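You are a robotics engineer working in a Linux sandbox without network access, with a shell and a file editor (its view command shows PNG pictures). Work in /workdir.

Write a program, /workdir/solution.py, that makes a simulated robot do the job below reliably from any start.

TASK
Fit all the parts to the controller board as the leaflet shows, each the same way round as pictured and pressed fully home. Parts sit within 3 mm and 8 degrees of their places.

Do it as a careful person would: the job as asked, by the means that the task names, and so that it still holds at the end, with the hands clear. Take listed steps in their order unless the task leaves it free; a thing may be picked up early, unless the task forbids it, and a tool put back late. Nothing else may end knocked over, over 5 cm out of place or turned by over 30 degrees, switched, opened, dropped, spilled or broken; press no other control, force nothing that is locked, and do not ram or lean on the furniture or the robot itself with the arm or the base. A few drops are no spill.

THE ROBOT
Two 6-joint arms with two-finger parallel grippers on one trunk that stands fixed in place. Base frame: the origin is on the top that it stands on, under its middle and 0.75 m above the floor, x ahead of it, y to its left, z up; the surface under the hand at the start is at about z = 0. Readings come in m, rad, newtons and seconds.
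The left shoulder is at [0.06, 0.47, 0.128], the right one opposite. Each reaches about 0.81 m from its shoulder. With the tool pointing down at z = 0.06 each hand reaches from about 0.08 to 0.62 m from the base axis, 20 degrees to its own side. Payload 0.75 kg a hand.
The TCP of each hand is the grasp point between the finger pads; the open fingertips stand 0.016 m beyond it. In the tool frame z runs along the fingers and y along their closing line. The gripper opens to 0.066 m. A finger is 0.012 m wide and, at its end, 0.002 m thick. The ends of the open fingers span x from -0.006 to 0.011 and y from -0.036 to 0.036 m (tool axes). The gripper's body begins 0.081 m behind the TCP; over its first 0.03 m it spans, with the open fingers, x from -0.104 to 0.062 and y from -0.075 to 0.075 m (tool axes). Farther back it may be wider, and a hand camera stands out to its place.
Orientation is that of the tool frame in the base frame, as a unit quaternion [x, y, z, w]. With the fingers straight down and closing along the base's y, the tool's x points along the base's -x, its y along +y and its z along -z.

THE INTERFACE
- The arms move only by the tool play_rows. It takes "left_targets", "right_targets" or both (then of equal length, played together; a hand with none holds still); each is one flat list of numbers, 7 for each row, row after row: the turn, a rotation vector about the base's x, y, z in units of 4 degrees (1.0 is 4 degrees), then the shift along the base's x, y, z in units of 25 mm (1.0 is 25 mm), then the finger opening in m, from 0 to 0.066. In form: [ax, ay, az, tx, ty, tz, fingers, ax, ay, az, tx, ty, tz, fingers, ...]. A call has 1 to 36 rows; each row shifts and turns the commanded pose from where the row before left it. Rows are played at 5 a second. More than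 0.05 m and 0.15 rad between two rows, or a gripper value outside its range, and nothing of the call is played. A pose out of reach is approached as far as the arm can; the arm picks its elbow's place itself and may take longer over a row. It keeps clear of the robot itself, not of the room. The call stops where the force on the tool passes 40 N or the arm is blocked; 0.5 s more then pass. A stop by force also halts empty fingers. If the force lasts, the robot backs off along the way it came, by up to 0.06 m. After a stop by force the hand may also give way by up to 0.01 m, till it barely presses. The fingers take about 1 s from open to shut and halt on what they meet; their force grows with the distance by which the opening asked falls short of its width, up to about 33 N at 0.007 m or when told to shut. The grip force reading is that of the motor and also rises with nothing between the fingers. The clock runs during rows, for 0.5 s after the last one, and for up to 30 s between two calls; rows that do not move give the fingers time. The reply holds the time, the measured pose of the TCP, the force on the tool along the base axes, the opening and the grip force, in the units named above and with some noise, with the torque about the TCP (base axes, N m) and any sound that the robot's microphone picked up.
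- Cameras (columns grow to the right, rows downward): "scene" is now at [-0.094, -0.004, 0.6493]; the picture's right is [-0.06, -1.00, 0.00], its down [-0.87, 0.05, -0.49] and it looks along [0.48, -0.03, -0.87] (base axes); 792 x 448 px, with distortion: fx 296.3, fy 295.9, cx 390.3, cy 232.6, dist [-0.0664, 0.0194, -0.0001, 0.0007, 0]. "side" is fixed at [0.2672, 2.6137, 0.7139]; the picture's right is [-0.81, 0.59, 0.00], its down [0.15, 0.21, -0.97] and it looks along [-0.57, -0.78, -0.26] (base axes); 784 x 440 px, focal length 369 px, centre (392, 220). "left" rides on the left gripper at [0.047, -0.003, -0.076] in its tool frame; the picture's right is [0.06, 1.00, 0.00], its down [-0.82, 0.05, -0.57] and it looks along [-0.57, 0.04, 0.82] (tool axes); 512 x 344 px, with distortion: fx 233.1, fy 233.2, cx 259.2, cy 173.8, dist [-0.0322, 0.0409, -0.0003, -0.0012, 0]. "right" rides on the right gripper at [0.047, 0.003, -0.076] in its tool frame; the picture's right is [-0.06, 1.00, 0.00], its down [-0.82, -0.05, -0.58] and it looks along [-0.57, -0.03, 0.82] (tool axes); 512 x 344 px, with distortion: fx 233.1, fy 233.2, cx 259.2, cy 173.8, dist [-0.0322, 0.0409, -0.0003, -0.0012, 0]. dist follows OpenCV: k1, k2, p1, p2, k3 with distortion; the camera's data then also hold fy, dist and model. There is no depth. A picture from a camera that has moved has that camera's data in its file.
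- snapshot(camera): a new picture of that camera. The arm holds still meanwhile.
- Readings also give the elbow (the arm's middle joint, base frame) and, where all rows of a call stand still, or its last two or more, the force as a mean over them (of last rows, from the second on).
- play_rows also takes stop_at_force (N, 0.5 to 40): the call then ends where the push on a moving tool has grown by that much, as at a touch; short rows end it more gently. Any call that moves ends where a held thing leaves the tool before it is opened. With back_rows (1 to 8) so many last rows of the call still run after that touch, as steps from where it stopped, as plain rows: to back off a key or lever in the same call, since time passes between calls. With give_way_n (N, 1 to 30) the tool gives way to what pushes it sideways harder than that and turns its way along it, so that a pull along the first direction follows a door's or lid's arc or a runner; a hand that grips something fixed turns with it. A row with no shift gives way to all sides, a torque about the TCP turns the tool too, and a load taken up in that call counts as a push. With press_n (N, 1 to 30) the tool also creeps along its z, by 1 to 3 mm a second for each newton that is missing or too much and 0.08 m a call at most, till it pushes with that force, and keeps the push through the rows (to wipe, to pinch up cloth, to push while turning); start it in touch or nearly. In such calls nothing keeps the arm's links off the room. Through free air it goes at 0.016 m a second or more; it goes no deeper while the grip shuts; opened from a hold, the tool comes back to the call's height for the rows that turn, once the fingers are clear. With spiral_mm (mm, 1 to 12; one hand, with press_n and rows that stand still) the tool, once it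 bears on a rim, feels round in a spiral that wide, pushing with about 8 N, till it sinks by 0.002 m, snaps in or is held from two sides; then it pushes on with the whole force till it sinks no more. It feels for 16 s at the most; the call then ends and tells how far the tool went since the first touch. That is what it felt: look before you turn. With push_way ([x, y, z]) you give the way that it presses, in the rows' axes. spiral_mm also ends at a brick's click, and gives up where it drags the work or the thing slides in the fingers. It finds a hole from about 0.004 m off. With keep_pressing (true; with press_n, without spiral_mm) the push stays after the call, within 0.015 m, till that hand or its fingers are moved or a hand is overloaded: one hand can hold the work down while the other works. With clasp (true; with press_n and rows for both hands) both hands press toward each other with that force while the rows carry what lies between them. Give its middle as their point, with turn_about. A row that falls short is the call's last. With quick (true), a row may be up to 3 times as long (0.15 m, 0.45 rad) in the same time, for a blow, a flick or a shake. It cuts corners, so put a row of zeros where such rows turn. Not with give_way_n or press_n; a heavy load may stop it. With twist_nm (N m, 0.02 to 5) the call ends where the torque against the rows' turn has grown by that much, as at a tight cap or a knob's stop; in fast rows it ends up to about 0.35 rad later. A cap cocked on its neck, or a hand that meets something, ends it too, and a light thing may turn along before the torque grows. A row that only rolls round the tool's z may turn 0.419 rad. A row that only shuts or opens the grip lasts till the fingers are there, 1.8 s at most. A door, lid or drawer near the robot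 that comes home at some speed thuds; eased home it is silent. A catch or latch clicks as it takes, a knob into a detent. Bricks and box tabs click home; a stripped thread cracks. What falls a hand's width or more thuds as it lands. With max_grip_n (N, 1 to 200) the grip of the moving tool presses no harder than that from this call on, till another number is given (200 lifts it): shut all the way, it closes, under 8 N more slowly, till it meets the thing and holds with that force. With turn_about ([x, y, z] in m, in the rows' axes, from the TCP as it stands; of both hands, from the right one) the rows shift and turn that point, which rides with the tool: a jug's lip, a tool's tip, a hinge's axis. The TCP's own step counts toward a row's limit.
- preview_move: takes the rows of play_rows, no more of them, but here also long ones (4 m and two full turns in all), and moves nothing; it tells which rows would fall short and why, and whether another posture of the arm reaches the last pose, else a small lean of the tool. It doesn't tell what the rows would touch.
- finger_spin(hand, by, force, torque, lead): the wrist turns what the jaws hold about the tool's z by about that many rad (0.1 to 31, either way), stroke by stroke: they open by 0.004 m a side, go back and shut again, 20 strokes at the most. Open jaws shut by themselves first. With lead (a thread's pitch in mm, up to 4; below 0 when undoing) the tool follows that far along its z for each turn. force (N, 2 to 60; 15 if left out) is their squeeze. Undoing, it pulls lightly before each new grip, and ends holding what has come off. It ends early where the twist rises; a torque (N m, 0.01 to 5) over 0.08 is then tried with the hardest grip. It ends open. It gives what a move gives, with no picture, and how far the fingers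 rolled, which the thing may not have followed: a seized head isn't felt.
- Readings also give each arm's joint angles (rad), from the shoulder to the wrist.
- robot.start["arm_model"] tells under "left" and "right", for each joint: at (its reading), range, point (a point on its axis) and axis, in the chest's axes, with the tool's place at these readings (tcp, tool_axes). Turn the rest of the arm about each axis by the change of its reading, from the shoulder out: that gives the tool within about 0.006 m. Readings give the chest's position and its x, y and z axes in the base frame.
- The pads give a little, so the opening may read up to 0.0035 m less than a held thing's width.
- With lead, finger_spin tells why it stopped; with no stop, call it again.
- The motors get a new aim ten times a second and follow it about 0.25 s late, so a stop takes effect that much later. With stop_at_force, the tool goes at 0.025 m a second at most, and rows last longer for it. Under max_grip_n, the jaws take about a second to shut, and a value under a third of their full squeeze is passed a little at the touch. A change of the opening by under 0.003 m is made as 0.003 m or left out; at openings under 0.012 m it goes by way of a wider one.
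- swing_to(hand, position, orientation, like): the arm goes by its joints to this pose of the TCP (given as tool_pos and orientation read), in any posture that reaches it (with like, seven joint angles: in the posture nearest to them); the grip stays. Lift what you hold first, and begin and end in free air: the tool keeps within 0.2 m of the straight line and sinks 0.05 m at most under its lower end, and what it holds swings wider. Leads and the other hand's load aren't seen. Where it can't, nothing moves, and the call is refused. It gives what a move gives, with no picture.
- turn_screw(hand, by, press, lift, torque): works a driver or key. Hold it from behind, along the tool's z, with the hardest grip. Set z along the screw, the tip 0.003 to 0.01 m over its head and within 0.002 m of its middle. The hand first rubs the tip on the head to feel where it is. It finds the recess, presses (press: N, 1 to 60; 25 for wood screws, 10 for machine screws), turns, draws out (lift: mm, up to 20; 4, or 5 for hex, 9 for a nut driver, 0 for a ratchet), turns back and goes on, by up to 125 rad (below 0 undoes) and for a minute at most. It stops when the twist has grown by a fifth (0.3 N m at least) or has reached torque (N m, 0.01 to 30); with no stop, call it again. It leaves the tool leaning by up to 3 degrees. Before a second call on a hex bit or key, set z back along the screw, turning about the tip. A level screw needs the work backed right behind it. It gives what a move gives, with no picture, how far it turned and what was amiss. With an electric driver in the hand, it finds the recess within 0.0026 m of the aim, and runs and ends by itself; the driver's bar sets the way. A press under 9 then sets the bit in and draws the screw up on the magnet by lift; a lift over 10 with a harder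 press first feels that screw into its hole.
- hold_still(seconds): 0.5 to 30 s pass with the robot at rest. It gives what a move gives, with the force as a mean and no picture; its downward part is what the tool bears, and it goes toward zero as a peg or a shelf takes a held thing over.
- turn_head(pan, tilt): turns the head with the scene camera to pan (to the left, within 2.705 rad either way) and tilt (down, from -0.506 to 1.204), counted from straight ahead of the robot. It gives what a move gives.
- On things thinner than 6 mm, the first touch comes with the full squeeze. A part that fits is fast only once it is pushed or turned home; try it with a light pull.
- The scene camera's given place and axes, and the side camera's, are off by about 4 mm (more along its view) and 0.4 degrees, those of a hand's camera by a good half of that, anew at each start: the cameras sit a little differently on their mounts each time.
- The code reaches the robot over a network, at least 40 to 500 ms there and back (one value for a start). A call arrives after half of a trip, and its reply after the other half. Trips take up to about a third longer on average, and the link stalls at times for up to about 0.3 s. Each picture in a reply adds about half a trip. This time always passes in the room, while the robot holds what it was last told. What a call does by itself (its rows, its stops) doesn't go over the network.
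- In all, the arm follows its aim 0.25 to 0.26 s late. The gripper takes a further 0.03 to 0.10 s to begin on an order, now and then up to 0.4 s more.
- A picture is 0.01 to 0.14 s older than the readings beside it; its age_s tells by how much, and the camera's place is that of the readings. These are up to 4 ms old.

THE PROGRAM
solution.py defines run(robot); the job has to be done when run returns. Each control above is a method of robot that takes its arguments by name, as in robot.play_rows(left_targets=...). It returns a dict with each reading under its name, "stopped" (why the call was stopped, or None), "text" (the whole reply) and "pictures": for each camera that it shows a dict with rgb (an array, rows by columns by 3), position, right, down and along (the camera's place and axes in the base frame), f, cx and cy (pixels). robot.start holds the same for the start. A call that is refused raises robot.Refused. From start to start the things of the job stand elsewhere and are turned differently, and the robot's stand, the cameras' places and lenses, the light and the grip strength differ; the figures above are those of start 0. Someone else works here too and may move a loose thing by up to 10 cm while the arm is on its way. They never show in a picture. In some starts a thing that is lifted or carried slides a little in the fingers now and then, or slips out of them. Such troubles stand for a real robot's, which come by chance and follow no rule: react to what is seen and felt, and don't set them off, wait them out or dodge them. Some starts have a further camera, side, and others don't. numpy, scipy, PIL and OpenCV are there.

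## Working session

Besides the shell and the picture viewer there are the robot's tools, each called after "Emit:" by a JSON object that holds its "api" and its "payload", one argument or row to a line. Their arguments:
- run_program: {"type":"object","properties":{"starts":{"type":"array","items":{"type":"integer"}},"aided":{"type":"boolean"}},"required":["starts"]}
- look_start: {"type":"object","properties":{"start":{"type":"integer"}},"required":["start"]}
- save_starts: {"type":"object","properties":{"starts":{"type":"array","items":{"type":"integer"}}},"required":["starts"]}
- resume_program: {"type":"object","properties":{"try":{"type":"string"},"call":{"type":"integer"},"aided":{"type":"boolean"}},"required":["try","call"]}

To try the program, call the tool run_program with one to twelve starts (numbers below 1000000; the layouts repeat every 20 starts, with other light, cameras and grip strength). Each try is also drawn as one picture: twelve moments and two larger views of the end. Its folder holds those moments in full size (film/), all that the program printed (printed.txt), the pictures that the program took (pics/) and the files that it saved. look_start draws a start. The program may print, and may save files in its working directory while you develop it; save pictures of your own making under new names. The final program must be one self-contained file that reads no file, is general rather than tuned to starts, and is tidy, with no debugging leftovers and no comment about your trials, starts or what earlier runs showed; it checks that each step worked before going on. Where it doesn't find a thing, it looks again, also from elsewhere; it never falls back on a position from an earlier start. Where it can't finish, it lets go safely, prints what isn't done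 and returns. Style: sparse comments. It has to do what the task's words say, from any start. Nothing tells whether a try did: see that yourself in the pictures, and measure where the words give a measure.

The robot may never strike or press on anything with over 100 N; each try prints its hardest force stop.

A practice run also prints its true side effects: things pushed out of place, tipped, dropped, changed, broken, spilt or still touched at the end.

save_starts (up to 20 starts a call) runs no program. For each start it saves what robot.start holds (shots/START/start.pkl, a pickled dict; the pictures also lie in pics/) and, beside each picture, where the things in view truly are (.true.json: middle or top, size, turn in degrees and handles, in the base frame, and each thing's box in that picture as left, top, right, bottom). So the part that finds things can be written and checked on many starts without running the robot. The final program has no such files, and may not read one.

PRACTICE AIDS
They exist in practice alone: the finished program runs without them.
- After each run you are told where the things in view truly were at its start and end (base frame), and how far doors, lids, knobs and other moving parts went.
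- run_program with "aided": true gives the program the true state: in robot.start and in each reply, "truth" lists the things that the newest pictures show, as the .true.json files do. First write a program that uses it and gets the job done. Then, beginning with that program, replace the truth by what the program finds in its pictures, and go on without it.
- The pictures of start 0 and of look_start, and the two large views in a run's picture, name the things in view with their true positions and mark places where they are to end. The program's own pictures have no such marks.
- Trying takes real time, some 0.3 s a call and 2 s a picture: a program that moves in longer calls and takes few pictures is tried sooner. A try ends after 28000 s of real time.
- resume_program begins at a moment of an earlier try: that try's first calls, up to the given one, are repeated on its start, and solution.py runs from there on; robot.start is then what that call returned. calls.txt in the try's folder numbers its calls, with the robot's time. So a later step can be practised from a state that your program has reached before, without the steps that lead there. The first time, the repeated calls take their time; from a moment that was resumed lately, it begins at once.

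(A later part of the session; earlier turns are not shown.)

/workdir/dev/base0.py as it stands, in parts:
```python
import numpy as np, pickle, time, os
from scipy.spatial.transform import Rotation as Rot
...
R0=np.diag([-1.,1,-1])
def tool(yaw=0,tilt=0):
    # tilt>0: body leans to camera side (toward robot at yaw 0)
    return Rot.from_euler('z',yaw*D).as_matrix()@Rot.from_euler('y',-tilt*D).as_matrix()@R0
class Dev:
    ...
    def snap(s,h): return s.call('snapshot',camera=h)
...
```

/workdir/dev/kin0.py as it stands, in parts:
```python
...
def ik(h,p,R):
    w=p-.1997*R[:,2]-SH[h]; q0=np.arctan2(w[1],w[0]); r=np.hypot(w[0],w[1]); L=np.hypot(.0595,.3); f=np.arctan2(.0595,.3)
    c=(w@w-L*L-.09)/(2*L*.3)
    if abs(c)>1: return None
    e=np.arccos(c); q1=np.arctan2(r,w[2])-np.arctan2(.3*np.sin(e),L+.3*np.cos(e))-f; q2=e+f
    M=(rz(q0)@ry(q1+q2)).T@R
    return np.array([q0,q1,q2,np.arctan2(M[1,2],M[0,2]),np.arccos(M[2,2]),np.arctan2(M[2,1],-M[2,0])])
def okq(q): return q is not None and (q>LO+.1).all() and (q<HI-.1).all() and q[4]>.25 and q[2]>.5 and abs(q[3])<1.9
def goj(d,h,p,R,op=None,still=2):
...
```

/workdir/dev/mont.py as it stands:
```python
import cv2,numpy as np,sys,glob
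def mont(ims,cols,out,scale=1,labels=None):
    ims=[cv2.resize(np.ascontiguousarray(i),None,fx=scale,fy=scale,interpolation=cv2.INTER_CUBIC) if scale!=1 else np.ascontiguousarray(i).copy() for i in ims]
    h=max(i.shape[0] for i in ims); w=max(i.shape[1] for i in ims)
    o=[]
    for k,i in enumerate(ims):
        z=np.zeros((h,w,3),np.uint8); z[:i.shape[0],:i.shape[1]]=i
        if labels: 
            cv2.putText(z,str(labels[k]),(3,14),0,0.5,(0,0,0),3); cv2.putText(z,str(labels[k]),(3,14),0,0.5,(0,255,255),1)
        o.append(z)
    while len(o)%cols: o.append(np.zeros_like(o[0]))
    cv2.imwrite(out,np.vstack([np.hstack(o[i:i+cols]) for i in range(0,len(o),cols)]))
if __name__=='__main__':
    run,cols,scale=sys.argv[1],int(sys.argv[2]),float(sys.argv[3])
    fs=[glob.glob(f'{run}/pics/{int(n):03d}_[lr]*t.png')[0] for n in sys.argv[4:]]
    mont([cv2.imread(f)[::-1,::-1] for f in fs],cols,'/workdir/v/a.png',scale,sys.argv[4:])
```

Emit:
{"api": "run_program", "payload": {
  "starts": [6,5,1],
  "aided": true
}}

```text
start 6: the program crashed; ended at 91 s after 91 calls; force stops 0; side effects: none; picture: runs/003_start6/film.png
truly, at the start (base frame, m): processor module middle [0.425, 0.172, 0.014], turned -140.0 degrees; driver module middle [0.302, 0.116, 0.014], turned 112.0 degrees; driver module middle [0.396, 0.241, 0.008], turned 75.0 degrees; driver module middle [0.283, 0.228, 0.01], turned 22.0 degrees; plug-in relay middle [0.275, -0.346, 0.014], turned -40.0 degrees; plug-in relay middle [0.321, -0.355, 0.014], turned 107.0 degrees; blade fuse middle [0.416, 0.09, 0.008], turned 107.0 degrees; blade fuse middle [0.361, 0.106, 0.008], turned 95.0 degrees; terminal plug middle [0.38, -0.333, 0.013], turned 0.0 degrees; terminal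 plug middle [0.394, -0.373, 0.008], turned -25.0 degrees; terminal plug middle [0.416, -0.231, 0.013], turned -156.0 degrees; power plug middle [0.414, -0.304, 0.012], turned 126.0 degrees; controller board middle [0.325, -0.07, 0.023], turned -90.0 degrees; controller kit board middle [0.325, -0.07, 0.008], turned -90.0 degrees; controller leaflet middle [0.561, -0.137, 0.133], turned -93.0 degrees; test lead middle [0.288, 0.437, 0.009]
truly, at the end (base frame, m): processor module middle [0.425, 0.172, 0.014], turned -140.0 degrees; driver module middle [0.302, 0.116, 0.014], turned 112.0 degrees; plug-in relay middle [0.275, -0.346, 0.014], turned -40.0 degrees; plug-in relay middle [0.321, -0.355, 0.014], turned 107.0 degrees; blade fuse middle [0.416, 0.09, 0.008], turned 107.0 degrees; blade fuse middle [0.361, 0.106, 0.008], turned 95.0 degrees; terminal plug middle [0.38, -0.333, 0.013], turned 0.0 degrees; terminal plug middle [0.394, -0.373, 0.008], turned -25.0 degrees; terminal plug middle [0.416, -0.231, 0.013], turned -156.0 degrees; power plug middle [0.414, -0.304, 0.012], turned 126.0 degrees; speed knob middle [0.224, -0.013, 0.014], turned -178.0 degrees; controller board middle [0.325, -0.07, 0.023], turned -90.0 degrees; controller kit board middle [0.325, -0.07, 0.008], turned -90.0 degrees; controller leaflet middle [0.561, -0.137, 0.133], turned -93.0 degrees; orange t-shirt middle [0.365, -0.614, 0.039], its own corners (two of the hem, then the upper outer ends) [[0.37, -0.533, 0.006], [0.388, -0.609, 0.005], [0.267, -0.63, 0.005], [0.438, -0.553, 0.007]], the middle of its top edge [0.313, -0.706, 0.006], 17% lying open; shirt tub middle [0.355, -0.605, 0.04], turned -180.0 degrees
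truly, parts that move: brown mailer left inner wall turns from 90 (shut) to 0 (open) degrees: 0 at the start, 0 to 0 on the way, 0 at the end
t None ['left'] None
play_rows 1.07s t 66.6 [] None
  err [ -1.3   3.6 -12. ] [ 1.8  0.5 -0.4] F [8.5, -21.3, -1.2] 0.0661
snapshot 0.56s t None ['left'] None
play_rows 0.83s t 68.4 [] None
  err [-1.6  0.6 -0.8] [ 1.  -0.3 -0.6] F [-4.9, 19.6, -3.7] 0.0661
snapshot 0.58s t None ['left'] None
play_rows 0.70s t 70.0 [] None
  err [ -1.3   0.7 -11.1] [ 2.   0.1 -0.5] F [8.2, -24.9, -0.6] 0.0661
snapshot 0.77s t None ['left'] None
play_rows 0.71s t 71.5 [] None
  err [-0.5  3.1 -0.2] [ 1.1 -0.7 -0.2] F [-8.0, 19.2, -2.8] 0.0661
snapshot 0.56s t None ['left'] None
play_rows 0.92s t 73.3 [] None
  err [ -1.9   2.1 -10.9] [ 2.1 -0.2 -0.2] F [9.3, -20.2, -1.1] 0.0661
snapshot 0.56s t None ['left'] None
play_rows 0.98s t 75.2 [] None
  err [-1.9  2.1 -2.9] [ 1.2 -0.9  0.1] F [-0.7, 1.5, 1.9] 0.0661
snapshot 0.79s t None ['left'] None
play_rows 0.72s t 76.8 [] None
  err [ -0.4   6.  -11.7] [2.2 0.1 0. ] F [0.1, -0.1, -1.2] 0.0661
snapshot 0.56s t None ['left'] None
play_rows 0.78s t 78.5 [] None
  err [ -2.1   4.  -15. ] [2.3 0.4 0.3] F [14.4, -15.6, -3.0] 0.0661
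snapshot 0.56s t None ['left'] None
play_rows 1.22s t 80.9 [] None
  err [-3.8  1.  -0.9] [ 1.2 -0.3 -0.6] F [-0.6, 0.2, 1.8] 0.0661
snapshot 0.86s t None ['left'] None
play_rows 1.15s t 82.8 [] None
  err [ -2.3   3.3 -13.4] [2.7 0.3 0.1] F [11.7, -17.6, -2.1] 0.0661
snapshot 0.57s t None ['left'] None
play_rows 0.94s t 84.6 [] None
  err [ -3.    4.  -13.9] [ 2.7  0.1 -0.1] F [-0.1, 0.0, -6.8] 0.0661
snapshot 0.56s t None ['left'] None
play_rows 1.31s t 86.6 [] None
  err [-3.4  5.8 -2.1] [2.2 0.  0.2] F [-10.2, 14.8, 0.1] 0.0661
snapshot 0.76s t None ['left'] None
play_rows 1.08s t 88.6 [] None
  err [-4.2  1.7 -3.1] [ 1.8 -0.2 -0.2] F [-12.0, 25.7, -1.8] 0.0661
snapshot 0.56s t None ['left'] None
play_rows 1.16s t 90.3 [] None
  err [ -2.3   1.1 -18. ] [2.8 0.5 0.1] F [13.2, -27.7, 3.3] 0.0661
snapshot 0.56s t None ['left'] None
Traceback (most recent call last):
  File "solution.py", line 77, in run
    goj(d,h,np.r_[p[:2],.2],R)
    ~~~^^^^^^^^^^^^^^^^^^^^^^^
  File "solution.py", line 53, in goj
    P=[(p0+(p-p0)*t,fk(h,q0+(q1-q0)*t)[1]) for t in np.linspace(0,1,n+1)]; P[0]=d.cmd[h]
                             ~~^~~
TypeError: unsupported operand type(s) for -: 'NoneType' and 'float'

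start 5: the program crashed; ended at 97 s after 91 calls; force stops 0; side effects: none; picture: runs/003_start5/film.png
truly, at the start (base frame, m): processor module middle [0.309, -0.203, 0.014], turned -10.0 degrees; driver module middle [0.419, -0.112, 0.014], turned -68.0 degrees; driver module middle [0.334, 0.059, 0.014], turned -135.0 degrees; driver module middle [0.351, 0.24, 0.012], turned 42.0 degrees; plug-in relay middle [0.303, -0.322, 0.014], turned 30.0 degrees; plug-in relay middle [0.32, -0.262, 0.014], turned 45.0 degrees; blade fuse middle [0.379, 0.249, 0.002], turned -168.0 degrees; blade fuse middle [0.298, 0.259, 0.002], turned 103.0 degrees; terminal plug middle [0.396, -0.375, 0.007], turned 142.0 degrees; terminal plug middle [0.348, -0.332, 0.013], turned 167.0 degrees; terminal plug middle [0.418, -0.235, 0.013], turned -101.0 degrees; power plug middle [0.342, -0.397, 0.006], turned 161.0 degrees; controller board middle [0.325, -0.07, 0.023], turned -90.0 degrees; controller kit board middle [0.325, -0.07, 0.008], turned -90.0 degrees; controller leaflet middle [0.617, -0.066, 0.133], turned -89.0 degrees; test lead middle [0.372, 0.438, 0.009]
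truly, at the end (base frame, m): driver module middle [0.419, -0.112, 0.014], turned -68.0 degrees; driver module middle [0.334, 0.059, 0.014], turned -135.0 degrees; plug-in relay middle [0.303, -0.322, 0.014], turned 30.0 degrees; plug-in relay middle [0.32, -0.262, 0.014], turned 45.0 degrees; terminal plug middle [0.396, -0.375, 0.007], turned 142.0 degrees; terminal plug middle [0.348, -0.332, 0.013], turned 167.0 degrees; terminal plug middle [0.418, -0.235, 0.013], turned -101.0 degrees; power plug middle [0.342, -0.397, 0.006], turned 161.0 degrees; speed knob middle [0.224, -0.201, 0.014], turned -40.0 degrees; controller board middle [0.325, -0.07, 0.023], turned -90.0 degrees; controller kit board middle [0.325, -0.07, 0.008], turned -90.0 degrees; controller leaflet middle [0.617, -0.066, 0.133], turned -89.0 degrees; orange t-shirt middle [0.365, -0.614, 0.039], its own corners (two of the hem, then the upper outer ends) [[0.37, -0.533, 0.006], [0.388, -0.609, 0.005], [0.267, -0.63, 0.005], [0.438, -0.553, 0.007]], the middle of its top edge [0.313, -0.706, 0.006], 17% lying open; shirt tub middle [0.355, -0.605, 0.04], turned -180.0 degrees; turntable kit board middle [0.365, -0.07, -0.207], turned -90.0 degrees
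pshot 0.83s t None ['left'] None
play_rows 1.36s t 70.8 [] None
  err [  0.    1.9 -11.3] [ 1.6  0.3 -0.4] F [8.7, -21.3, -1.2] 0.066
snapshot 0.57s t None ['left'] None
play_rows 0.84s t 72.7 [] None
  err [-1.2 -2.   1.2] [ 0.7 -0.4 -0.6] F [-6.0, 21.0, -4.1] 0.066
snapshot 0.57s t None ['left'] None
play_rows 0.93s t 74.5 [] None
  err [ -1.4  -1.7 -11. ] [ 1.9  0.2 -0.4] F [8.1, -24.6, -0.3] 0.066
snapshot 0.78s t None ['left'] None
play_rows 0.76s t 76.2 [] None
  err [-1.3  1.3  1.2] [ 1.1 -0.7 -0.2] F [-6.1, 14.3, -0.8] 0.066
snapshot 0.53s t None ['left'] None
play_rows 0.90s t 78.1 [] None
  err [-2.5 -0.2 -8.6] [ 2.1 -0.6 -0.1] F [9.1, -19.3, -0.9] 0.066
snapshot 0.54s t None ['left'] None
play_rows 1.13s t 80.2 [] None
  err [-3.2  0.5 -1.8] [ 1.4 -0.8  0.4] F [-12.4, 21.0, -2.5] 0.066
snapshot 0.81s t None ['left'] None
play_rows 0.80s t 81.9 [] None
  err [ 0.5  3.4 -7.1] [ 1.9 -0.1  0.3] F [-7.7, 16.3, -2.4] 0.066
snapshot 0.55s t None ['left'] None
play_rows 1.43s t 83.8 [] None
  err [  0.7   3.  -12.8] [2.2 0.4 0.6] F [12.4, -15.3, -2.7] 0.066
snapshot 0.59s t None ['left'] None
play_rows 1.24s t 86.3 [] None
  err [-1.2  0.7  3.1] [ 1.  -0.7 -0.3] F [-7.0, 17.3, -3.0] 0.066
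snapshot 0.79s t None ['left'] None
play_rows 0.93s t 88.4 [] None
  err [ -1.2   1.5 -10. ] [ 2.8 -0.   0.2] F [12.4, -17.7, -1.4] 0.066
snapshot 0.55s t None ['left'] None
play_rows 1.21s t 90.3 [] None
  err [ -2.6   0.5 -11.4] [2.9 0.1 0.2] F [0.1, -0.1, -4.6] 0.066
snapshot 0.59s t None ['left'] None
play_rows 1.19s t 92.4 [] None
  err [-2.4  2.3  0.2] [2.2 0.  0.4] F [-9.2, 14.8, -0.1] 0.066
snapshot 0.80s t None ['left'] None
play_rows 1.07s t 94.5 [] None
  err [-3.7  1.3 -1.9] [ 1.8 -0.3  0.1] F [-8.8, 17.2, -1.6] 0.066
snapshot 0.59s t None ['left'] None
play_rows 1.19s t 96.4 [] None
  err [ -0.3  -2.2 -15.9] [2.8 0.2 0.4] F [5.3, -10.7, -2.6] 0.066
snapshot 0.55s t None ['left'] None
Traceback (most recent call last):
  File "solution.py", line 77, in run
    goj(d,h,np.r_[p[:2],.2],R)
    ~~~^^^^^^^^^^^^^^^^^^^^^^^
  File "solution.py", line 53, in goj
    P=[(p0+(p-p0)*t,fk(h,q0+(q1-q0)*t)[1]) for t in np.linspace(0,1,n+1)]; P[0]=d.cmd[h]
                             ~~^~~
TypeError: unsupported operand type(s) for -: 'NoneType' and 'float'

start 1: the program crashed; ended at 124 s after 91 calls; force stops 0; side effects: none; picture: runs/003_start1/film.png
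truly, at the start (base frame, m): processor module middle [0.407, 0.166, 0.014], turned -83.0 degrees; driver module middle [0.321, 0.124, 0.014], turned 90.0 degrees; driver module middle [0.349, -0.22, 0.014], turned -119.0 degrees; driver module middle [0.347, 0.192, 0.014], turned -102.0 degrees; plug-in relay middle [0.42, -0.065, 0.014], turned 157.0 degrees; plug-in relay middle [0.283, -0.353, 0.014], turned -1.0 degrees; blade fuse middle [0.352, 0.232, 0.002], turned 164.0 degrees; blade fuse middle [0.414, 0.226, 0.005], turned -166.0 degrees; terminal plug middle [0.422, -0.18, 0.013], turned -138.0 degrees; terminal plug middle [0.279, -0.194, 0.013], turned 62.0 degrees; terminal plug middle [0.301, -0.386, 0.007], turned -5.0 degrees; power plug middle [0.393, -0.377, 0.006], turned 153.0 degrees; speed knob middle [0.221, -0.195, 0.014], turned -123.0 degrees; controller board middle [0.325, -0.07, 0.023], turned -90.0 degrees; controller kit board middle [0.325, -0.07, 0.008], turned -90.0 degrees; controller leaflet middle [0.593, -0.167, 0.133], turned -94.0 degrees
truly, at the end (base frame, m): processor module middle [0.407, 0.166, 0.014], turned -83.0 degrees; driver module middle [0.321, 0.124, 0.014], turned 90.0 degrees; driver module middle [0.349, -0.22, 0.014], turned -119.0 degrees; driver module middle [0.347, 0.192, 0.014], turned -102.0 degrees; plug-in relay middle [0.42, -0.065, 0.014], turned 157.0 degrees; plug-in relay middle [0.283, -0.353, 0.014], turned -1.0 degrees; blade fuse middle [0.352, 0.232, 0.002], turned 164.0 degrees; blade fuse middle [0.414, 0.226, 0.005], turned -166.0 degrees; terminal plug middle [0.422, -0.18, 0.013], turned -138.0 degrees; terminal plug middle [0.279, -0.194, 0.013], turned 62.0 degrees; terminal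 plug middle [0.301, -0.386, 0.007], turned -5.0 degrees; power plug middle [0.393, -0.377, 0.006], turned 153.0 degrees; speed knob middle [0.221, -0.195, 0.014], turned -123.0 degrees; controller board middle [0.325, -0.07, 0.023], turned -90.0 degrees; controller kit board middle [0.325, -0.07, 0.008], turned -90.0 degrees; controller leaflet middle [0.593, -0.167, 0.133], turned -94.0 degrees
pshot 0.70s t None ['left'] None
play_rows 1.30s t 89.6 [] None
  err [  0.6   2.5 -12.3] [ 1.6  0.6 -0.3] F [7.8, -20.6, -1.5] 0.066
snapshot 0.88s t None ['left'] None
play_rows 1.20s t 92.2 [] None
  err [-1.5  2.5  0.5] [ 0.8 -0.6 -0.6] F [-5.5, 20.5, -4.4] 0.066
snapshot 0.67s t None ['left'] None
play_rows 1.02s t 94.6 [] None
  err [ -2.5   1.2 -11.2] [ 1.9  0.2 -0.4] F [6.8, -22.4, -0.8] 0.066
snapshot 0.66s t None ['left'] None
play_rows 1.24s t 97.0 [] None
  err [-1.9  3.   3.4] [ 0.8 -0.7 -0.2] F [-4.2, 10.6, 0.7] 0.066
snapshot 0.66s t None ['left'] None
play_rows 1.20s t 99.5 [] None
  err [ -2.8   2.8 -10.4] [ 2.1 -0.3 -0.1] F [9.0, -17.8, -1.6] 0.066
snapshot 0.76s t None ['left'] None
play_rows 1.09s t 102.2 [] None
  err [-2.2  1.3 -2. ] [ 1.4 -0.7  0.3] F [-3.1, 6.1, 2.3] 0.066
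snapshot 0.97s t None ['left'] None
play_rows 1.28s t 104.5 [] None
  err [-0.4  3.  -9.9] [1.9 0.1 0.4] F [0.6, 0.8, -0.6] 0.066
snapshot 0.63s t None ['left'] None
play_rows 1.40s t 107.0 [] None
  err [ -3.3   3.2 -15.7] [2.5 0.3 0.5] F [12.6, -14.4, -2.6] 0.066
snapshot 0.74s t None ['left'] None
play_rows 1.59s t 110.1 [] None
  err [-2.5  0.1  0.1] [ 1.2 -0.5 -0.1] F [-7.7, 19.0, -4.8] 0.066
snapshot 0.87s t None ['left'] None
play_rows 1.09s t 112.8 [] None
  err [ -2.1   2.6 -12.9] [2.6 0.1 0.4] F [10.7, -15.6, -1.7] 0.066
snapshot 0.61s t None ['left'] None
play_rows 1.11s t 115.2 [] None
  err [ -3.3   2.9 -13.2] [2.6 0.3 0.1] F [1.1, -2.6, -6.1] 0.066
snapshot 0.71s t None ['left'] None
play_rows 1.20s t 118.0 [] None
  err [-2.1  4.9 -2.8] [ 2.  -0.1  0.3] F [-8.3, 13.0, 1.0] 0.066
snapshot 0.87s t None ['left'] None
play_rows 1.57s t 120.7 [] None
  err [-2.   3.8 -2.9] [ 1.7 -0.3 -0.1] F [-0.7, 2.7, 1.8] 0.066
snapshot 0.80s t None ['left'] None
play_rows 1.20s t 123.3 [] None
  err [ -1.2   0.9 -16.2] [3.  0.5 0.1] F [8.5, -17.2, -0.9] 0.066
snapshot 0.75s t None ['left'] None
Traceback (most recent call last):
  File "solution.py", line 77, in run
    goj(d,h,np.r_[p[:2],.2],R)
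    ~~~^^^^^^^^^^^^^^^^^^^^^^^
  File "solution.py", line 53, in goj
    P=[(p0+(p-p0)*t,fk(h,q0+(q1-q0)*t)[1]) for t in np.linspace(0,1,n+1)]; P[0]=d.cmd[h]
                             ~~^~~
TypeError: unsupported operand type(s) for -: 'NoneType' and 'float'
```

```bash
cd /workdir; cat > dev/sfm.py <<'EOF'
import cv2,numpy as np,json,glob,pickle
from scipy.spatial.transform import Rotation as Rot
K=np.array([[233.1,0,259.2],[0,233.2,173.8],[0,0,1]]); DIST=np.array([-0.0322,0.0409,-0.0003,-0.0012,0])
def orth(M):
    U,_,V=np.linalg.svd(M); return U@V
def load(f):
    j=json.load(open(f.replace('.png','.json')))
    return dict(f=f,im=cv2.imread(f),t=np.array(j['position'])*1000,R=orth(np.array([j['right'],j['down'],j['along']]).T))
def proj(R,t,P):
    c=(P-t)@R; z=np.maximum(c[...,2],1e-3); x=c[...,0]/z; y=c[...,1]/z; r=x*x+y*y
    k=1+DIST[0]*r+DIST[1]*r*r
    return np.stack([(x*k+2*DIST[2]*x*y+DIST[3]*(r+2*x*x))*K[0,0]+K[0,2],(y*k+DIST[2]*(r+2*y*y)+2*DIST[3]*x*y)*K[1,1]+K[1,2]],-1)
def rect(im,R,t,z,x0,x1,y0,y1,s,interp=cv2.INTER_CUBIC):
    # rows: x from x1 down to x0; columns: y from y1 to y0
    X,Y=np.meshgrid(np.arange(x1,x0,-1/s),np.arange(y1,y0,-1/s),indexing='ij')
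    uv=proj(R,t,np.stack([X,Y,np.full_like(X,z)],-1)).astype(np.float32)
    return cv2.remap(im,uv[...,0],uv[...,1],interp),uv
def fingermask(ims):
    m=np.max([i.max(2) for i in ims],0) if 0 else np.percentile([i.max(2) for i in ims],85,axis=0)
    return cv2.dilate(cv2.morphologyEx((m<85).astype(np.uint8),cv2.MORPH_OPEN,np.ones((3,3))),np.ones((9,9)))
EOF
cat > dev/t2.py <<'EOF'
import sys; sys.path.insert(0,'dev')
from sfm import *
V=[]
for run in ['003_start6','003_start5','003_start1']:
    v=[load(f) for f in sorted(glob.glob(f'runs/{run}/pics/*left.png'))]
    m=fingermask([a['im'] for a in v])
    for a in v: a['mask']=m; a['run']=run; a['t']=a['t']-[325,-70,0]
    V+=v
sift=cv2.SIFT_create(2500,contrastThreshold=0.025)
for a in V:
    r,uv=rect(a['im'],a['R'],a['t'],18,-110,110,-140,140,3)
    ok=cv2.remap(1-a['mask'],uv[...,0],uv[...,1],cv2.INTER_NEAREST); ok=cv2.erode(ok,np.ones((15,15)))
    kp,de=sift.detectAndCompute(r[...,2],ok)
    pts=np.array([k.pt for k in kp],np.float32).reshape(-1,2)
    a['de']=de; a['pt']=pts; a['ang']=np.array([k.angle for k in kp])
    a['uv']=cv2.remap(uv,pts[None,:,0].copy(),pts[None,:,1].copy(),cv2.INTER_LINEAR)[0] if len(pts) else np.zeros((0,2))
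par={}
def find(x):
    while par.setdefault(x,x)!=x: par[x]=par[par[x]]; x=par[x]
    return x
bf=cv2.BFMatcher(); rng=np.random.default_rng(0); n=0
for i,a in enumerate(V):
  for j in rng.choice(len(V),22,replace=False):
    b=V[j]
    if j==i or len(a['pt'])<20 or len(b['pt'])<20: continue
    ms=[m for m,m2 in bf.knnMatch(a['de'],b['de'],k=2) if m.distance<.7*m2.distance and np.linalg.norm(a['pt'][m.queryIdx]-b['pt'][m.trainIdx])<80]
    if len(ms)<20: continue
    A=a['pt'][[m.queryIdx for m in ms]];B=b['pt'][[m.trainIdx for m in ms]]
    H,inl=cv2.findHomography(A,B,cv2.RANSAC,1.0)
    if inl is None or inl.sum()<18: continue
    n+=1
    for m,k in zip(ms,inl.ravel()):
        if k: par[find((i,m.queryIdx))]=find((int(j),m.trainIdx))
T={}
for x in list(par): T.setdefault(find(x),[]).append(x)
T=[t for t in T.values() if len(t)>=4 and len(set(i for i,_ in t))==len(t)]
print(n,len(T),sum(map(len,T)))
obs=np.array([(i,k,*V[i]['uv'][f]) for k,t in enumerate(T) for i,f in t])
P=np.array([[110-np.mean([V[i]['pt'][f][1] for i,f in t])/3,140-np.mean([V[i]['pt'][f][0] for i,f in t])/3,18] for t in T])
for a in V:
    for k in('de','pt','uv','ang'): del a[k]
pickle.dump((V,obs,P),open('dev/sfm1.pkl','wb'))
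EOF
time python3 dev/t2.py
cat > dev/t3.py <<'EOF'
import sys; sys.path.insert(0,'dev')
from sfm import *
import scipy.sparse as sp, scipy.sparse.linalg as sl
V,obs,P=pickle.load(open('dev/sfm1.pkl','rb'))
ci=obs[:,0].astype(int);pi=obs[:,1].astype(int);uv=obs[:,2:]
R=np.array([a['R'] for a in V]);t=np.array([a['t'] for a in V]);R0=R.copy();t0=t.copy();nc=len(V)
def pr(c): return proj(np.eye(3),np.zeros(3),c)
for it in range(25):
    c=np.einsum('ni,nij->nj',P[pi]-t[ci],R[ci]); r=pr(c)-uv
    Jc=np.stack([(pr(c+np.eye(3)[k]*1e-3)-pr(c))/1e-3 for k in range(3)],-1)
    Jp=Jc@R[ci].transpose(0,2,1); d=P[pi]-t[ci]
    Jw=np.cross(Jp,d[:,None,:])
    e=np.linalg.norm(r,axis=1); s=max(0.4,8*.7**it); w=1/np.sqrt(1+(e/s)**2)
    J=np.concatenate([Jw,-Jp,Jp],2)*w[:,None,None]
    cols=np.concatenate([ci[:,None]*6+np.arange(6),nc*6+pi[:,None]*3+np.arange(3)],1)
    A=sp.csr_matrix((J.ravel(),(np.repeat(np.arange(2*len(r)),9),np.repeat(cols,2,0).ravel())),shape=(2*len(r),nc*6+len(P)*3))
    pw=np.r_[np.tile([5,5,5,.03,.03,.03],nc),np.tile([0,0,.02],len(P))]
    pr0=np.r_[np.c_[Rot.from_matrix(R@R0.transpose(0,2,1)).as_rotvec(),t-t0].ravel(),(P-[0,0,18]).ravel()]
    dx=-sl.spsolve((A.T@A+sp.diags(pw**2+1e-6)).tocsc(),A.T@(r*w[:,None]).ravel()+pw**2*pr0)
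    dc=dx[:nc*6].reshape(-1,6);R=Rot.from_rotvec(dc[:,:3]).as_matrix()@R;t=t+dc[:,3:];P=P+dx[nc*6:].reshape(-1,3)
print(np.median(e),np.bincount(ci,minlength=nc))
A=np.c_[P[:,:2],np.ones(len(P))];w=np.ones(len(P))
for it in range(20):
    k=np.linalg.lstsq(A*w[:,None],P[:,2]*w,rcond=None)[0]; w=1/(1+((A@k-P[:,2])/.3)**2)
print(k,np.histogram(P[:,2]-A@k,np.arange(-20,16))[0])
n=np.array([-k[0],-k[1],1]);Q=Rot.align_vectors([[0,0,1]],[n])[0].as_matrix();o=np.array([0,0,k[2]])
for a,Ri,ti,m in zip(V,R,t,np.bincount(ci,minlength=nc)): a['Rr']=a['R'];a['tr']=a['t'];a['R']=Q@Ri;a['t']=Q@(ti-o);a['n']=m
pickle.dump(V,open('dev/sfm2.pkl','wb'))
st=[]
for a in V:
    if a['n']<15: continue
    r,u=rect(a['im'],a['R'],a['t'],0,-85,85,-115,115,4)
    ok=cv2.remap(1-a['mask'],u[...,0],u[...,1],cv2.INTER_NEAREST)
    r=r.astype(np.float16); r[ok==0]=np.nan; st.append(r)
m=np.concatenate([np.nanmedian(np.array([s[i:i+85] for s in st],np.float32),0) for i in range(0,680,85)])
cv2.imwrite('v/a.png',np.nan_to_num(m).astype(np.uint8))
EOF
time python3 dev/t3.py
```

```text
857 749 10450
0.1299407705530266 [  8  70  21  55 189  35  62 147 177 100 101  82  76  63  81  46  64 138
   9  76 130 166 151  81 143  15  87  34  69  69  11 155  10  56  20  35
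  41 166 161  45  49  43  75  16 127  94  15  75   7  47 156   7  28 111
 125  88  80  51  48  26  58  18  62  79  15  56 125  87 136  89 139  10
  57  49  57  63  20 165  16  15  32  51  63 128 146  40  45  58  41  24
  80  67  14  87  25  66 180  53  32 128 160 110 109  82 107  45  47  33
  75 103   8  76 159 128 160 131 125  35  67  46 103 101  20 163  22  60
  39  73  63 166 214  42  63  53  47  15 139  72]
[ 1.31689472e-03 -6.91032144e-04  1.86406796e+01] [  0   0   0   0   0   0   0   0   0   0   0   1  11   0   0   0   0   0
   2 371 345  11   3   0   1   0   1   1   1   0   0   0   0   0   0]
real	2m15.207s
user	3m14.699s
sys	0m14.456s

real	1m46.334s
user	1m27.317s
sys	0m20.920s
```

View /workdir/v/a.png

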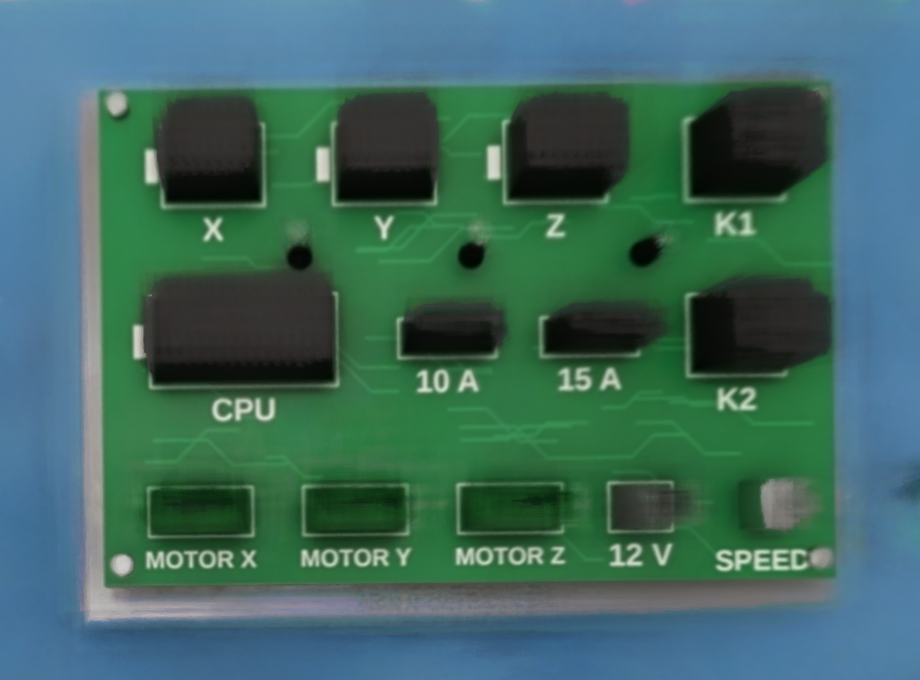

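```bash
cd /workdir; cat > dev/t4.py <<'EOF'
import sys; sys.path.insert(0,'dev')
from sfm import *
V=[a for a in pickle.load(open('dev/sfm2.pkl','rb')) if a['n']>=40]
# frame: PCB corners in the ortho picture
c=np.array([[100,90],[832,82],[836,577],[106,586]],float); X=np.c_[85-c[:,1]/4,115-c[:,0]/4]
o=X.mean(0); d=(X[0]-X[1]+X[3]-X[2])/2; print(o,np.linalg.norm(d),np.linalg.norm((X[0]-X[3]+X[1]-X[2])/2))
Q=Rot.from_euler('z',np.pi/2-np.arctan2(d[1],d[0])).as_matrix()
for a in V: a['R']=Q@a['R']; a['t']=Q@(a['t']-[*o,0])
pickle.dump(V,open('dev/sfm3.pkl','wb'))
def mean(z,x0,x1,y0,y1,s):
    S=0;W=0
    for a in V:
        r,u=rect(a['im'],a['R'],a['t'],z,x0,x1,y0,y1,s,cv2.INTER_LINEAR)
        ok=cv2.remap(1-a['mask'],u[...,0],u[...,1],cv2.INTER_NEAREST).astype(np.float32)
        d=a['t']-[(x0+x1)/2,(y0+y1)/2,z]; ok*=(d[2]/np.linalg.norm(d))**2/(d@d)
        S=S+r*ok[...,None];W=W+ok
    return S/(W[...,None]+1e-15)
if __name__=='__main__':
  for n,(x,y,hx,hy) in dict(Y=(42,19,12,14),K2=(0,-68,12,14),CPU=(0,56,12,26),F=(0,4,6,14),MY=(-43,28,8,14),V=(-43,-44,8,10),S=(-43,-76,8,8),cap=(20,-2,5,5),plate=(-68,0,5,40),screw=(-58,88,4,4)).items():
    zs=np.arange(-13,23,.5) if n in('plate','S','screw') else np.arange(2,17,.5)
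    E=[]
    for z in zs:
        m=mean(z,x-hx,x+hx,y-hy,y+hy,2); m=np.log(m+10); E.append((np.diff(m,2,axis=0)**2).mean()+(np.diff(m,2,axis=1)**2).mean())
    E=np.array(E); pk=[i for i in range(1,len(E)-1) if E[i]>E[i-1] and E[i]>E[i+1] and E[i]>.4*E.max()]
    print(n,[(round(float(zs[i]+.25*(E[i-1]-E[i+1])/(E[i-1]-2*E[i]+E[i+1])),2),round(float(E[i]/E.max()),2)) for i in pk])
EOF
time python3 dev/t4.py
```

```text
[ 1.5625 -2.125 ] 182.7623542335784 123.88130660030996
Y [(8.47, 1.0)]
K2 [(9.97, 1.0)]
CPU [(8.53, 1.0)]
F [(8.93, 1.0)]
MY [(10.11, 1.0)]
V [(10.12, 1.0)]
S [(6.31, 1.0)]
cap [(6.95, 1.0)]
plate [(-7.94, 1.0)]
screw [(1.76, 1.0)]
real	0m22.022s
user	0m21.530s
sys	0m0.580s
```

```bash
cd /workdir; cat > dev/t5.py <<'EOF'
import sys; sys.path.insert(0,'dev')
from sfm import *
from mont import mont
V=pickle.load(open('dev/sfm3.pkl','rb'))
def mean(z,x0,x1,y0,y1,s):
    S=0;W=0
    for a in V:
        r,u=rect(a['im'],a['R'],a['t'],z,x0,x1,y0,y1,s,cv2.INTER_CUBIC)
        ok=cv2.remap(1-a['mask'],u[...,0],u[...,1],cv2.INTER_NEAREST).astype(np.float32)
        d=a['t']-[(x0+x1)/2,(y0+y1)/2,z]; ok*=(d[2]/np.linalg.norm(d))**4/(d@d)**1.5
        S=S+r*ok[...,None];W=W+ok
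    return S/(W[...,None]+1e-25)
def show(z,x0,x1,y0,y1,s,g=.6,step=10):
    m=(255*(mean(z,x0,x1,y0,y1,s)/255).clip(0,1)**g).astype(np.uint8)
    for x in range(-400,400,step):
        if x0<x<x1: cv2.line(m,(0,int((x1-x)*s)),(6,int((x1-x)*s)),(0,255,255)); cv2.putText(m,str(x),(8,int((x1-x)*s)+4),0,.35,(0,255,255))
        if y0<x<y1: cv2.line(m,(int((y1-x)*s),0),(int((y1-x)*s),6),(0,255,255)); cv2.putText(m,str(x),(int((y1-x)*s)-8,16),0,.35,(0,255,255))
    return m
if __name__=='__main__':
    a=np.hstack([show(8.5,28,58,-40,90,8),show(10,28,58,-90,-40,8)])
    b=np.hstack([show(8.5,-15,15,25,90,8),show(9,-15,15,-50,25,8),show(10,-15,15,-90,-50,8)])
    c=np.hstack([show(10,-55,-30,-60,90,8),show(6.3,-55,-30,-90,-60,8)])
    cv2.imwrite('v/a.png',np.vstack([a,b,c]))
    cv2.imwrite('v/b.png',show(-2,-125,125,-300,300,2.5,step=20))
EOF
time python3 dev/t5.py
```

```text
real	0m46.641s
user	0m36.846s
sys	0m14.217s
```

View /workdir/v/a.png

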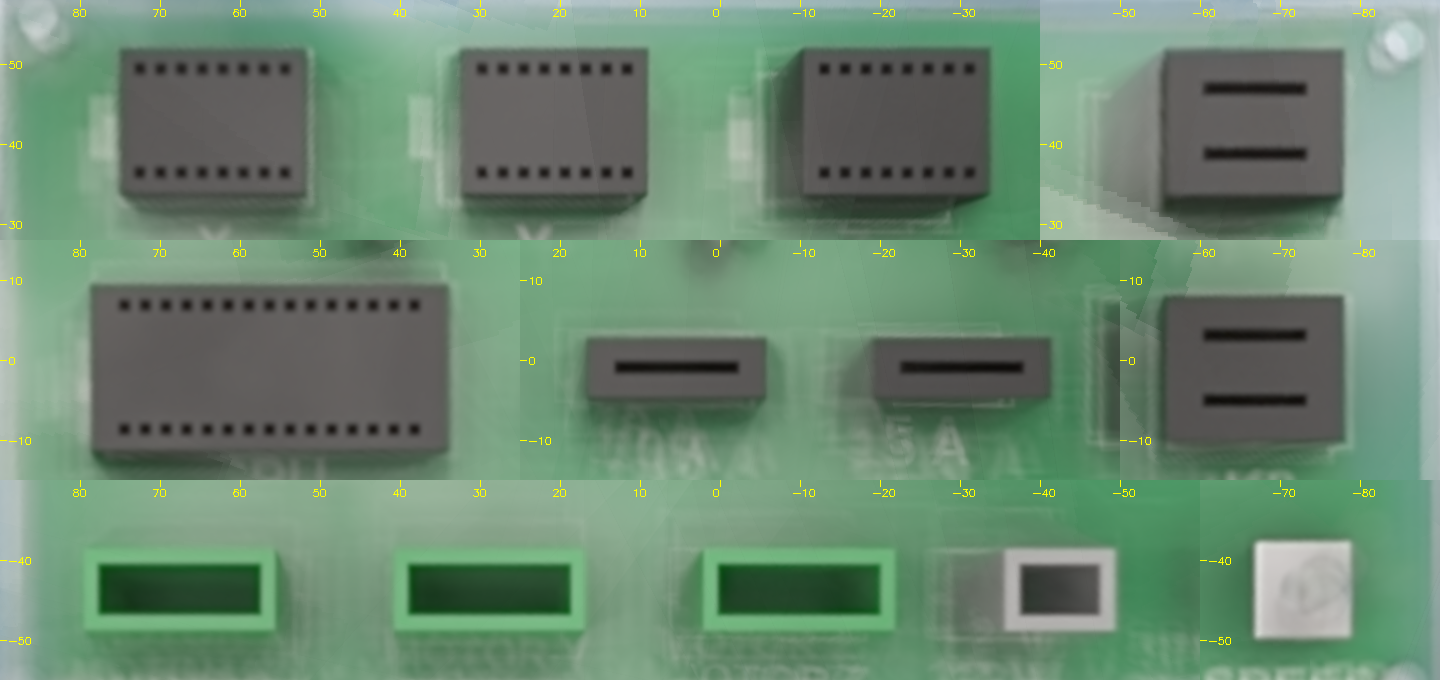

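View /workdir/v/b.png

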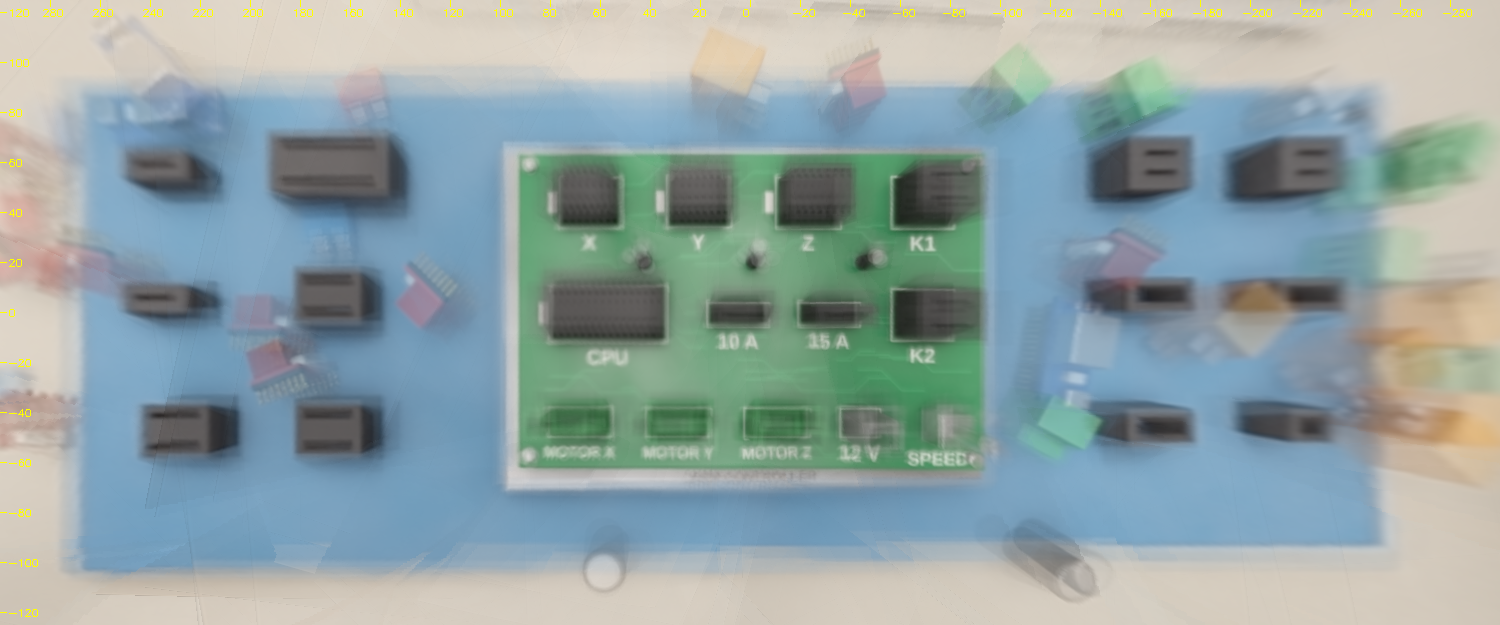

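```bash
cd /workdir; sed -i 's/^import numpy as np, pickle, time, os/import numpy as np, pickle, time, os\n_lf=open("log.txt","w")\ndef print(*a): _lf.write(" ".join(map(str,a))+"\\n"); _lf.flush()/' dev/base0.py
cat dev/base0.py dev/kin0.py > solution.py; cat >> solution.py <<'EOF'
def run(robot):
    d=Dev(robot); rng=np.random.default_rng(1)
    T=robot.start['truth']
    park={'left':np.array([.2,.38,.2]),'right':np.array([.2,-.38,.2])}
    for h in park: goj(d,h,park[h],tool(0,0))
    T=d.last['truth']+T; seen=[]; index=[]
    for t in T:
        if t['name'].split()[-1] not in('module','relay','fuse','plug','knob') or t['centre'] in seen: continue
        seen.append(t['centre']); c=np.array(t['centre']); h='left' if c[1]>-.07 else 'right'
        if c[0]>.41: continue
        goj(d,h,np.array([c[0]-.02,c[1],.13]),tool(0,0))
        for yaw,tilt in[(0,-25),(-60,-10),(-110,5),(-100,38),(-65,40),(-30,40),(0,40),(0,10),(30,40),(65,40),(100,38),(110,5),(60,-10)]:
            R=tool(yaw,tilt); p=c+np.array([0,0,.07-c[2]])
            a=min(32+tilt,50)*D; cam=p+R@[.047,0,-.076]; back=-np.array([np.cos(yaw*D),np.sin(yaw*D),0])
            p[:2]+=(c+back*(cam[2]-c[2])*np.tan(a)*(.6 if tilt<30 else 1)-cam)[:2]
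            if not okq(ik(h,p,R)) or p[0]>.45 or (abs(yaw)>90 and tilt>20 and c[0]>.36): continue
            goj(d,h,p,R,still=1); r=d.snap(h); index.append((t,h,r['pictures'][h]))
        goj(d,h,np.array([c[0]-.02,c[1],.13]),tool(0,0)); goj(d,h,park[h],tool(0,0))
    pickle.dump(index,open('index.pkl','wb'))
EOF
```

```text
(no output)
```

Emit:
{"api": "run_program", "payload": {
  "starts": [5,7],
  "aided": true
}}

```text
start 5: the program ran to its end; ended at 354 s after 272 calls; force stops 0; side effects: none; picture: runs/004_start5/film.png
truly, at the start (base frame, m): processor module middle [0.309, -0.203, 0.014], turned -10.0 degrees; driver module middle [0.419, -0.112, 0.014], turned -68.0 degrees; driver module middle [0.334, 0.059, 0.014], turned -135.0 degrees; driver module middle [0.351, 0.24, 0.012], turned 42.0 degrees; plug-in relay middle [0.303, -0.322, 0.014], turned 30.0 degrees; plug-in relay middle [0.32, -0.262, 0.014], turned 45.0 degrees; blade fuse middle [0.379, 0.249, 0.002], turned -168.0 degrees; blade fuse middle [0.298, 0.259, 0.002], turned 103.0 degrees; terminal plug middle [0.396, -0.375, 0.007], turned 142.0 degrees; terminal plug middle [0.348, -0.332, 0.013], turned 167.0 degrees; terminal plug middle [0.418, -0.235, 0.013], turned -101.0 degrees; power plug middle [0.342, -0.397, 0.006], turned 161.0 degrees; controller board middle [0.325, -0.07, 0.023], turned -90.0 degrees; controller kit board middle [0.325, -0.07, 0.008], turned -90.0 degrees; controller leaflet middle [0.617, -0.066, 0.133], turned -89.0 degrees; test lead middle [0.372, 0.438, 0.009]
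truly, at the end (base frame, m): driver module middle [0.419, -0.112, 0.014], turned -68.0 degrees; driver module middle [0.351, 0.24, 0.012], turned 42.0 degrees; plug-in relay middle [0.303, -0.322, 0.014], turned 30.0 degrees; plug-in relay middle [0.32, -0.262, 0.014], turned 45.0 degrees; blade fuse middle [0.298, 0.259, 0.002], turned 103.0 degrees; terminal plug middle [0.396, -0.375, 0.007], turned 142.0 degrees; terminal plug middle [0.348, -0.332, 0.013], turned 167.0 degrees; terminal plug middle [0.418, -0.235, 0.013], turned -101.0 degrees; power plug middle [0.342, -0.397, 0.006], turned 161.0 degrees; speed knob middle [0.224, -0.201, 0.014], turned -40.0 degrees; test lead middle [0.204, 0.437, 0.009]; test lead middle [0.288, 0.437, 0.009]; banana plug middle [0.183, 0.56, 0.012], turned 0.0 degrees; banana plug middle [0.267, 0.56, 0.012], turned 0.0 degrees; test lead middle [0.372, 0.438, 0.009]; banana plug middle [0.309, 0.56, 0.012], turned 0.0 degrees
truly, parts that move: brown mailer left inner wall turns from 90 (shut) to 0 (open) degrees: 0 at the start, 0 to 0 on the way, 0 at the end

start 7: the program ran to its end; ended at 323 s after 220 calls; force stops 0; side effects: none; picture: runs/004_start7/film.png
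truly, at the start (base frame, m): processor module middle [0.295, 0.253, 0.008], turned -120.0 degrees; driver module middle [0.251, 0.243, 0.012], turned -51.0 degrees; driver module middle [0.301, -0.212, 0.014], turned 121.0 degrees; driver module middle [0.276, 0.129, 0.014], turned -170.0 degrees; plug-in relay middle [0.419, -0.353, 0.014], turned 101.0 degrees; plug-in relay middle [0.31, -0.34, 0.014], turned -70.0 degrees; blade fuse middle [0.423, 0.029, 0.008], turned 168.0 degrees; blade fuse middle [0.383, 0.136, 0.008], turned 151.0 degrees; terminal plug middle [0.419, -0.113, 0.013], turned 28.0 degrees; terminal plug middle [0.409, -0.256, 0.013], turned 70.0 degrees; terminal plug middle [0.281, -0.386, 0.007], turned -63.0 degrees; power plug middle [0.414, -0.195, 0.012], turned 75.0 degrees; controller board middle [0.325, -0.07, 0.023], turned -90.0 degrees; controller kit board middle [0.325, -0.07, 0.008], turned -90.0 degrees; controller leaflet middle [0.612, -0.095, 0.133], turned -87.0 degrees; test lead middle [0.288, 0.437, 0.009]
truly, at the end (base frame, m): processor module middle [0.295, 0.253, 0.008], turned -120.0 degrees; driver module middle [0.301, -0.212, 0.014], turned 121.0 degrees; driver module middle [0.276, 0.129, 0.014], turned -170.0 degrees; plug-in relay middle [0.419, -0.353, 0.014], turned 101.0 degrees; plug-in relay middle [0.31, -0.34, 0.014], turned -70.0 degrees; blade fuse middle [0.383, 0.136, 0.008], turned 151.0 degrees; terminal plug middle [0.409, -0.256, 0.013], turned 70.0 degrees; terminal plug middle [0.281, -0.386, 0.007], turned -63.0 degrees; speed knob middle [0.208, -0.26, 0.008], turned 160.0 degrees; test lead middle [0.204, 0.437, 0.009]; test lead middle [0.288, 0.437, 0.009]; test lead middle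 [0.372, 0.438, 0.009]; orange t-shirt middle [0.365, -0.614, 0.039], its own corners (two of the hem, then the upper outer ends) [[0.37, -0.533, 0.006], [0.388, -0.609, 0.005], [0.267, -0.63, 0.005], [0.438, -0.553, 0.007]], the middle of its top edge [0.313, -0.706, 0.006], 17% lying open; shirt tub middle [0.355, -0.605, 0.04], turned -180.0 degrees; test lead middle [0.456, 0.438, 0.009]; lead board middle [0.456, 0.468, 0.003], turned 0.0 degrees
```

```bash
cd /workdir; ls runs; ls -l --time-style=full-iso runs/004*/ | cut -c24-
```

```text
002_start0
003_start1
003_start5
003_start6
004_start5
004_start7


t     5676 1970-01-01 00:00:00.000000000 +0000 calls.txt
t     4096 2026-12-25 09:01:48.377776643 +0000 film
t  1044306 1970-01-01 00:00:00.000000000 +0000 film.png
t 63464848 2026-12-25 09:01:35.069776643 +0000 index.pkl
t    19132 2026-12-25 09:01:34.941776643 +0000 log.txt
t    12288 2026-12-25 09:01:31.637755222 +0000 pics
t        0 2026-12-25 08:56:54.899421211 +0000 printed.txt
t     4941 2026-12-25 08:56:54.476755729 +0000 solution.py



t     4563 1970-01-01 00:00:00.000000000 +0000 calls.txt
t     4096 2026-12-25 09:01:11.501776643 +0000 film
t  1135336 1970-01-01 00:00:00.000000000 +0000 film.png
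t 51300810 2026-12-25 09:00:58.025776643 +0000 index.pkl
t    15562 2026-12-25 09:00:55.389776643 +0000 log.txt
t    12288 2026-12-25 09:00:52.933776643 +0000 pics
t        0 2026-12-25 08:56:55.877571763 +0000 printed.txt
t     4941 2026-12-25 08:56:55.461620080 +0000 solution.py
```

```bash
cd /workdir; df -h . | tail -1; cat > dev/t6.py <<'EOF'
import sys; sys.path.insert(0,'dev')
from sfm import *
from mont import mont
run=sys.argv[1]; ids=list(map(int,sys.argv[2:]))
I=pickle.load(open(f'runs/{run}/index.pkl','rb'))
G={}
for t,h,p in I: G.setdefault((t['name'],tuple(t['centre']),t['yaw'],t['tilt'],h),[]).append(p)
ims=[];lab=[]
for n,(k,ps) in enumerate(G.items()):
    if not ids: print(n,k,len(ps))
    if n not in ids: continue
    for j,p in enumerate(ps):
        R=orth(np.array([p['right'],p['down'],p['along']]).T); u=proj(R,p['position']*1000,np.array(k[1])*1000)
        c=cv2.getRectSubPix(p['rgb'][...,::-1].copy(),(130,130),tuple(map(float,u)))[::-1,::-1]
        ims.append(c);lab.append(f'{n}.{j}')
if ids: mont(ims,7,'v/a.png',1.8,lab)
EOF
python3 dev/t6.py 004_start5; python3 dev/t6.py 004_start7;  python3 dev/t6.py 004_start5 0 1 2
```

```text
/dev/vda        252G  1.9G   80G   3% /
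0 ('processor module', (0.309, -0.203, 0.014), -10.0, 0, 'right') 13
1 ('driver module', (0.334, 0.059, 0.014), -135.0, 95, 'left') 12
2 ('driver module', (0.351, 0.24, 0.012), 42.0, 180, 'left') 12
3 ('plug-in relay', (0.303, -0.322, 0.014), 30.0, 90, 'right') 12
4 ('plug-in relay', (0.32, -0.262, 0.014), 45.0, 90, 'right') 12
5 ('blade fuse', (0.379, 0.249, 0.002), -168.0, 90, 'left') 10
6 ('blade fuse', (0.298, 0.259, 0.002), 103.0, 90, 'left') 13
7 ('terminal plug', (0.396, -0.375, 0.007), 142.0, 90, 'right') 11
8 ('terminal plug', (0.348, -0.332, 0.013), 167.0, 90, 'right') 12
9 ('power plug', (0.342, -0.397, 0.006), 161.0, 90, 'right') 13
0 ('processor module', (0.295, 0.253, 0.008), -120.0, 180, 'left') 13
1 ('driver module', (0.251, 0.243, 0.012), -51.0, 180, 'left') 13
2 ('driver module', (0.301, -0.212, 0.014), 121.0, 95, 'right') 13
3 ('driver module', (0.276, 0.129, 0.014), -170.0, 95, 'left') 12
4 ('plug-in relay', (0.31, -0.34, 0.014), -70.0, 90, 'right') 12
5 ('blade fuse', (0.383, 0.136, 0.008), 151.0, 90, 'left') 11
6 ('terminal plug', (0.409, -0.256, 0.013), 70.0, 90, 'right') 10
7 ('terminal plug', (0.281, -0.386, 0.007), -63.0, 90, 'right') 13
```

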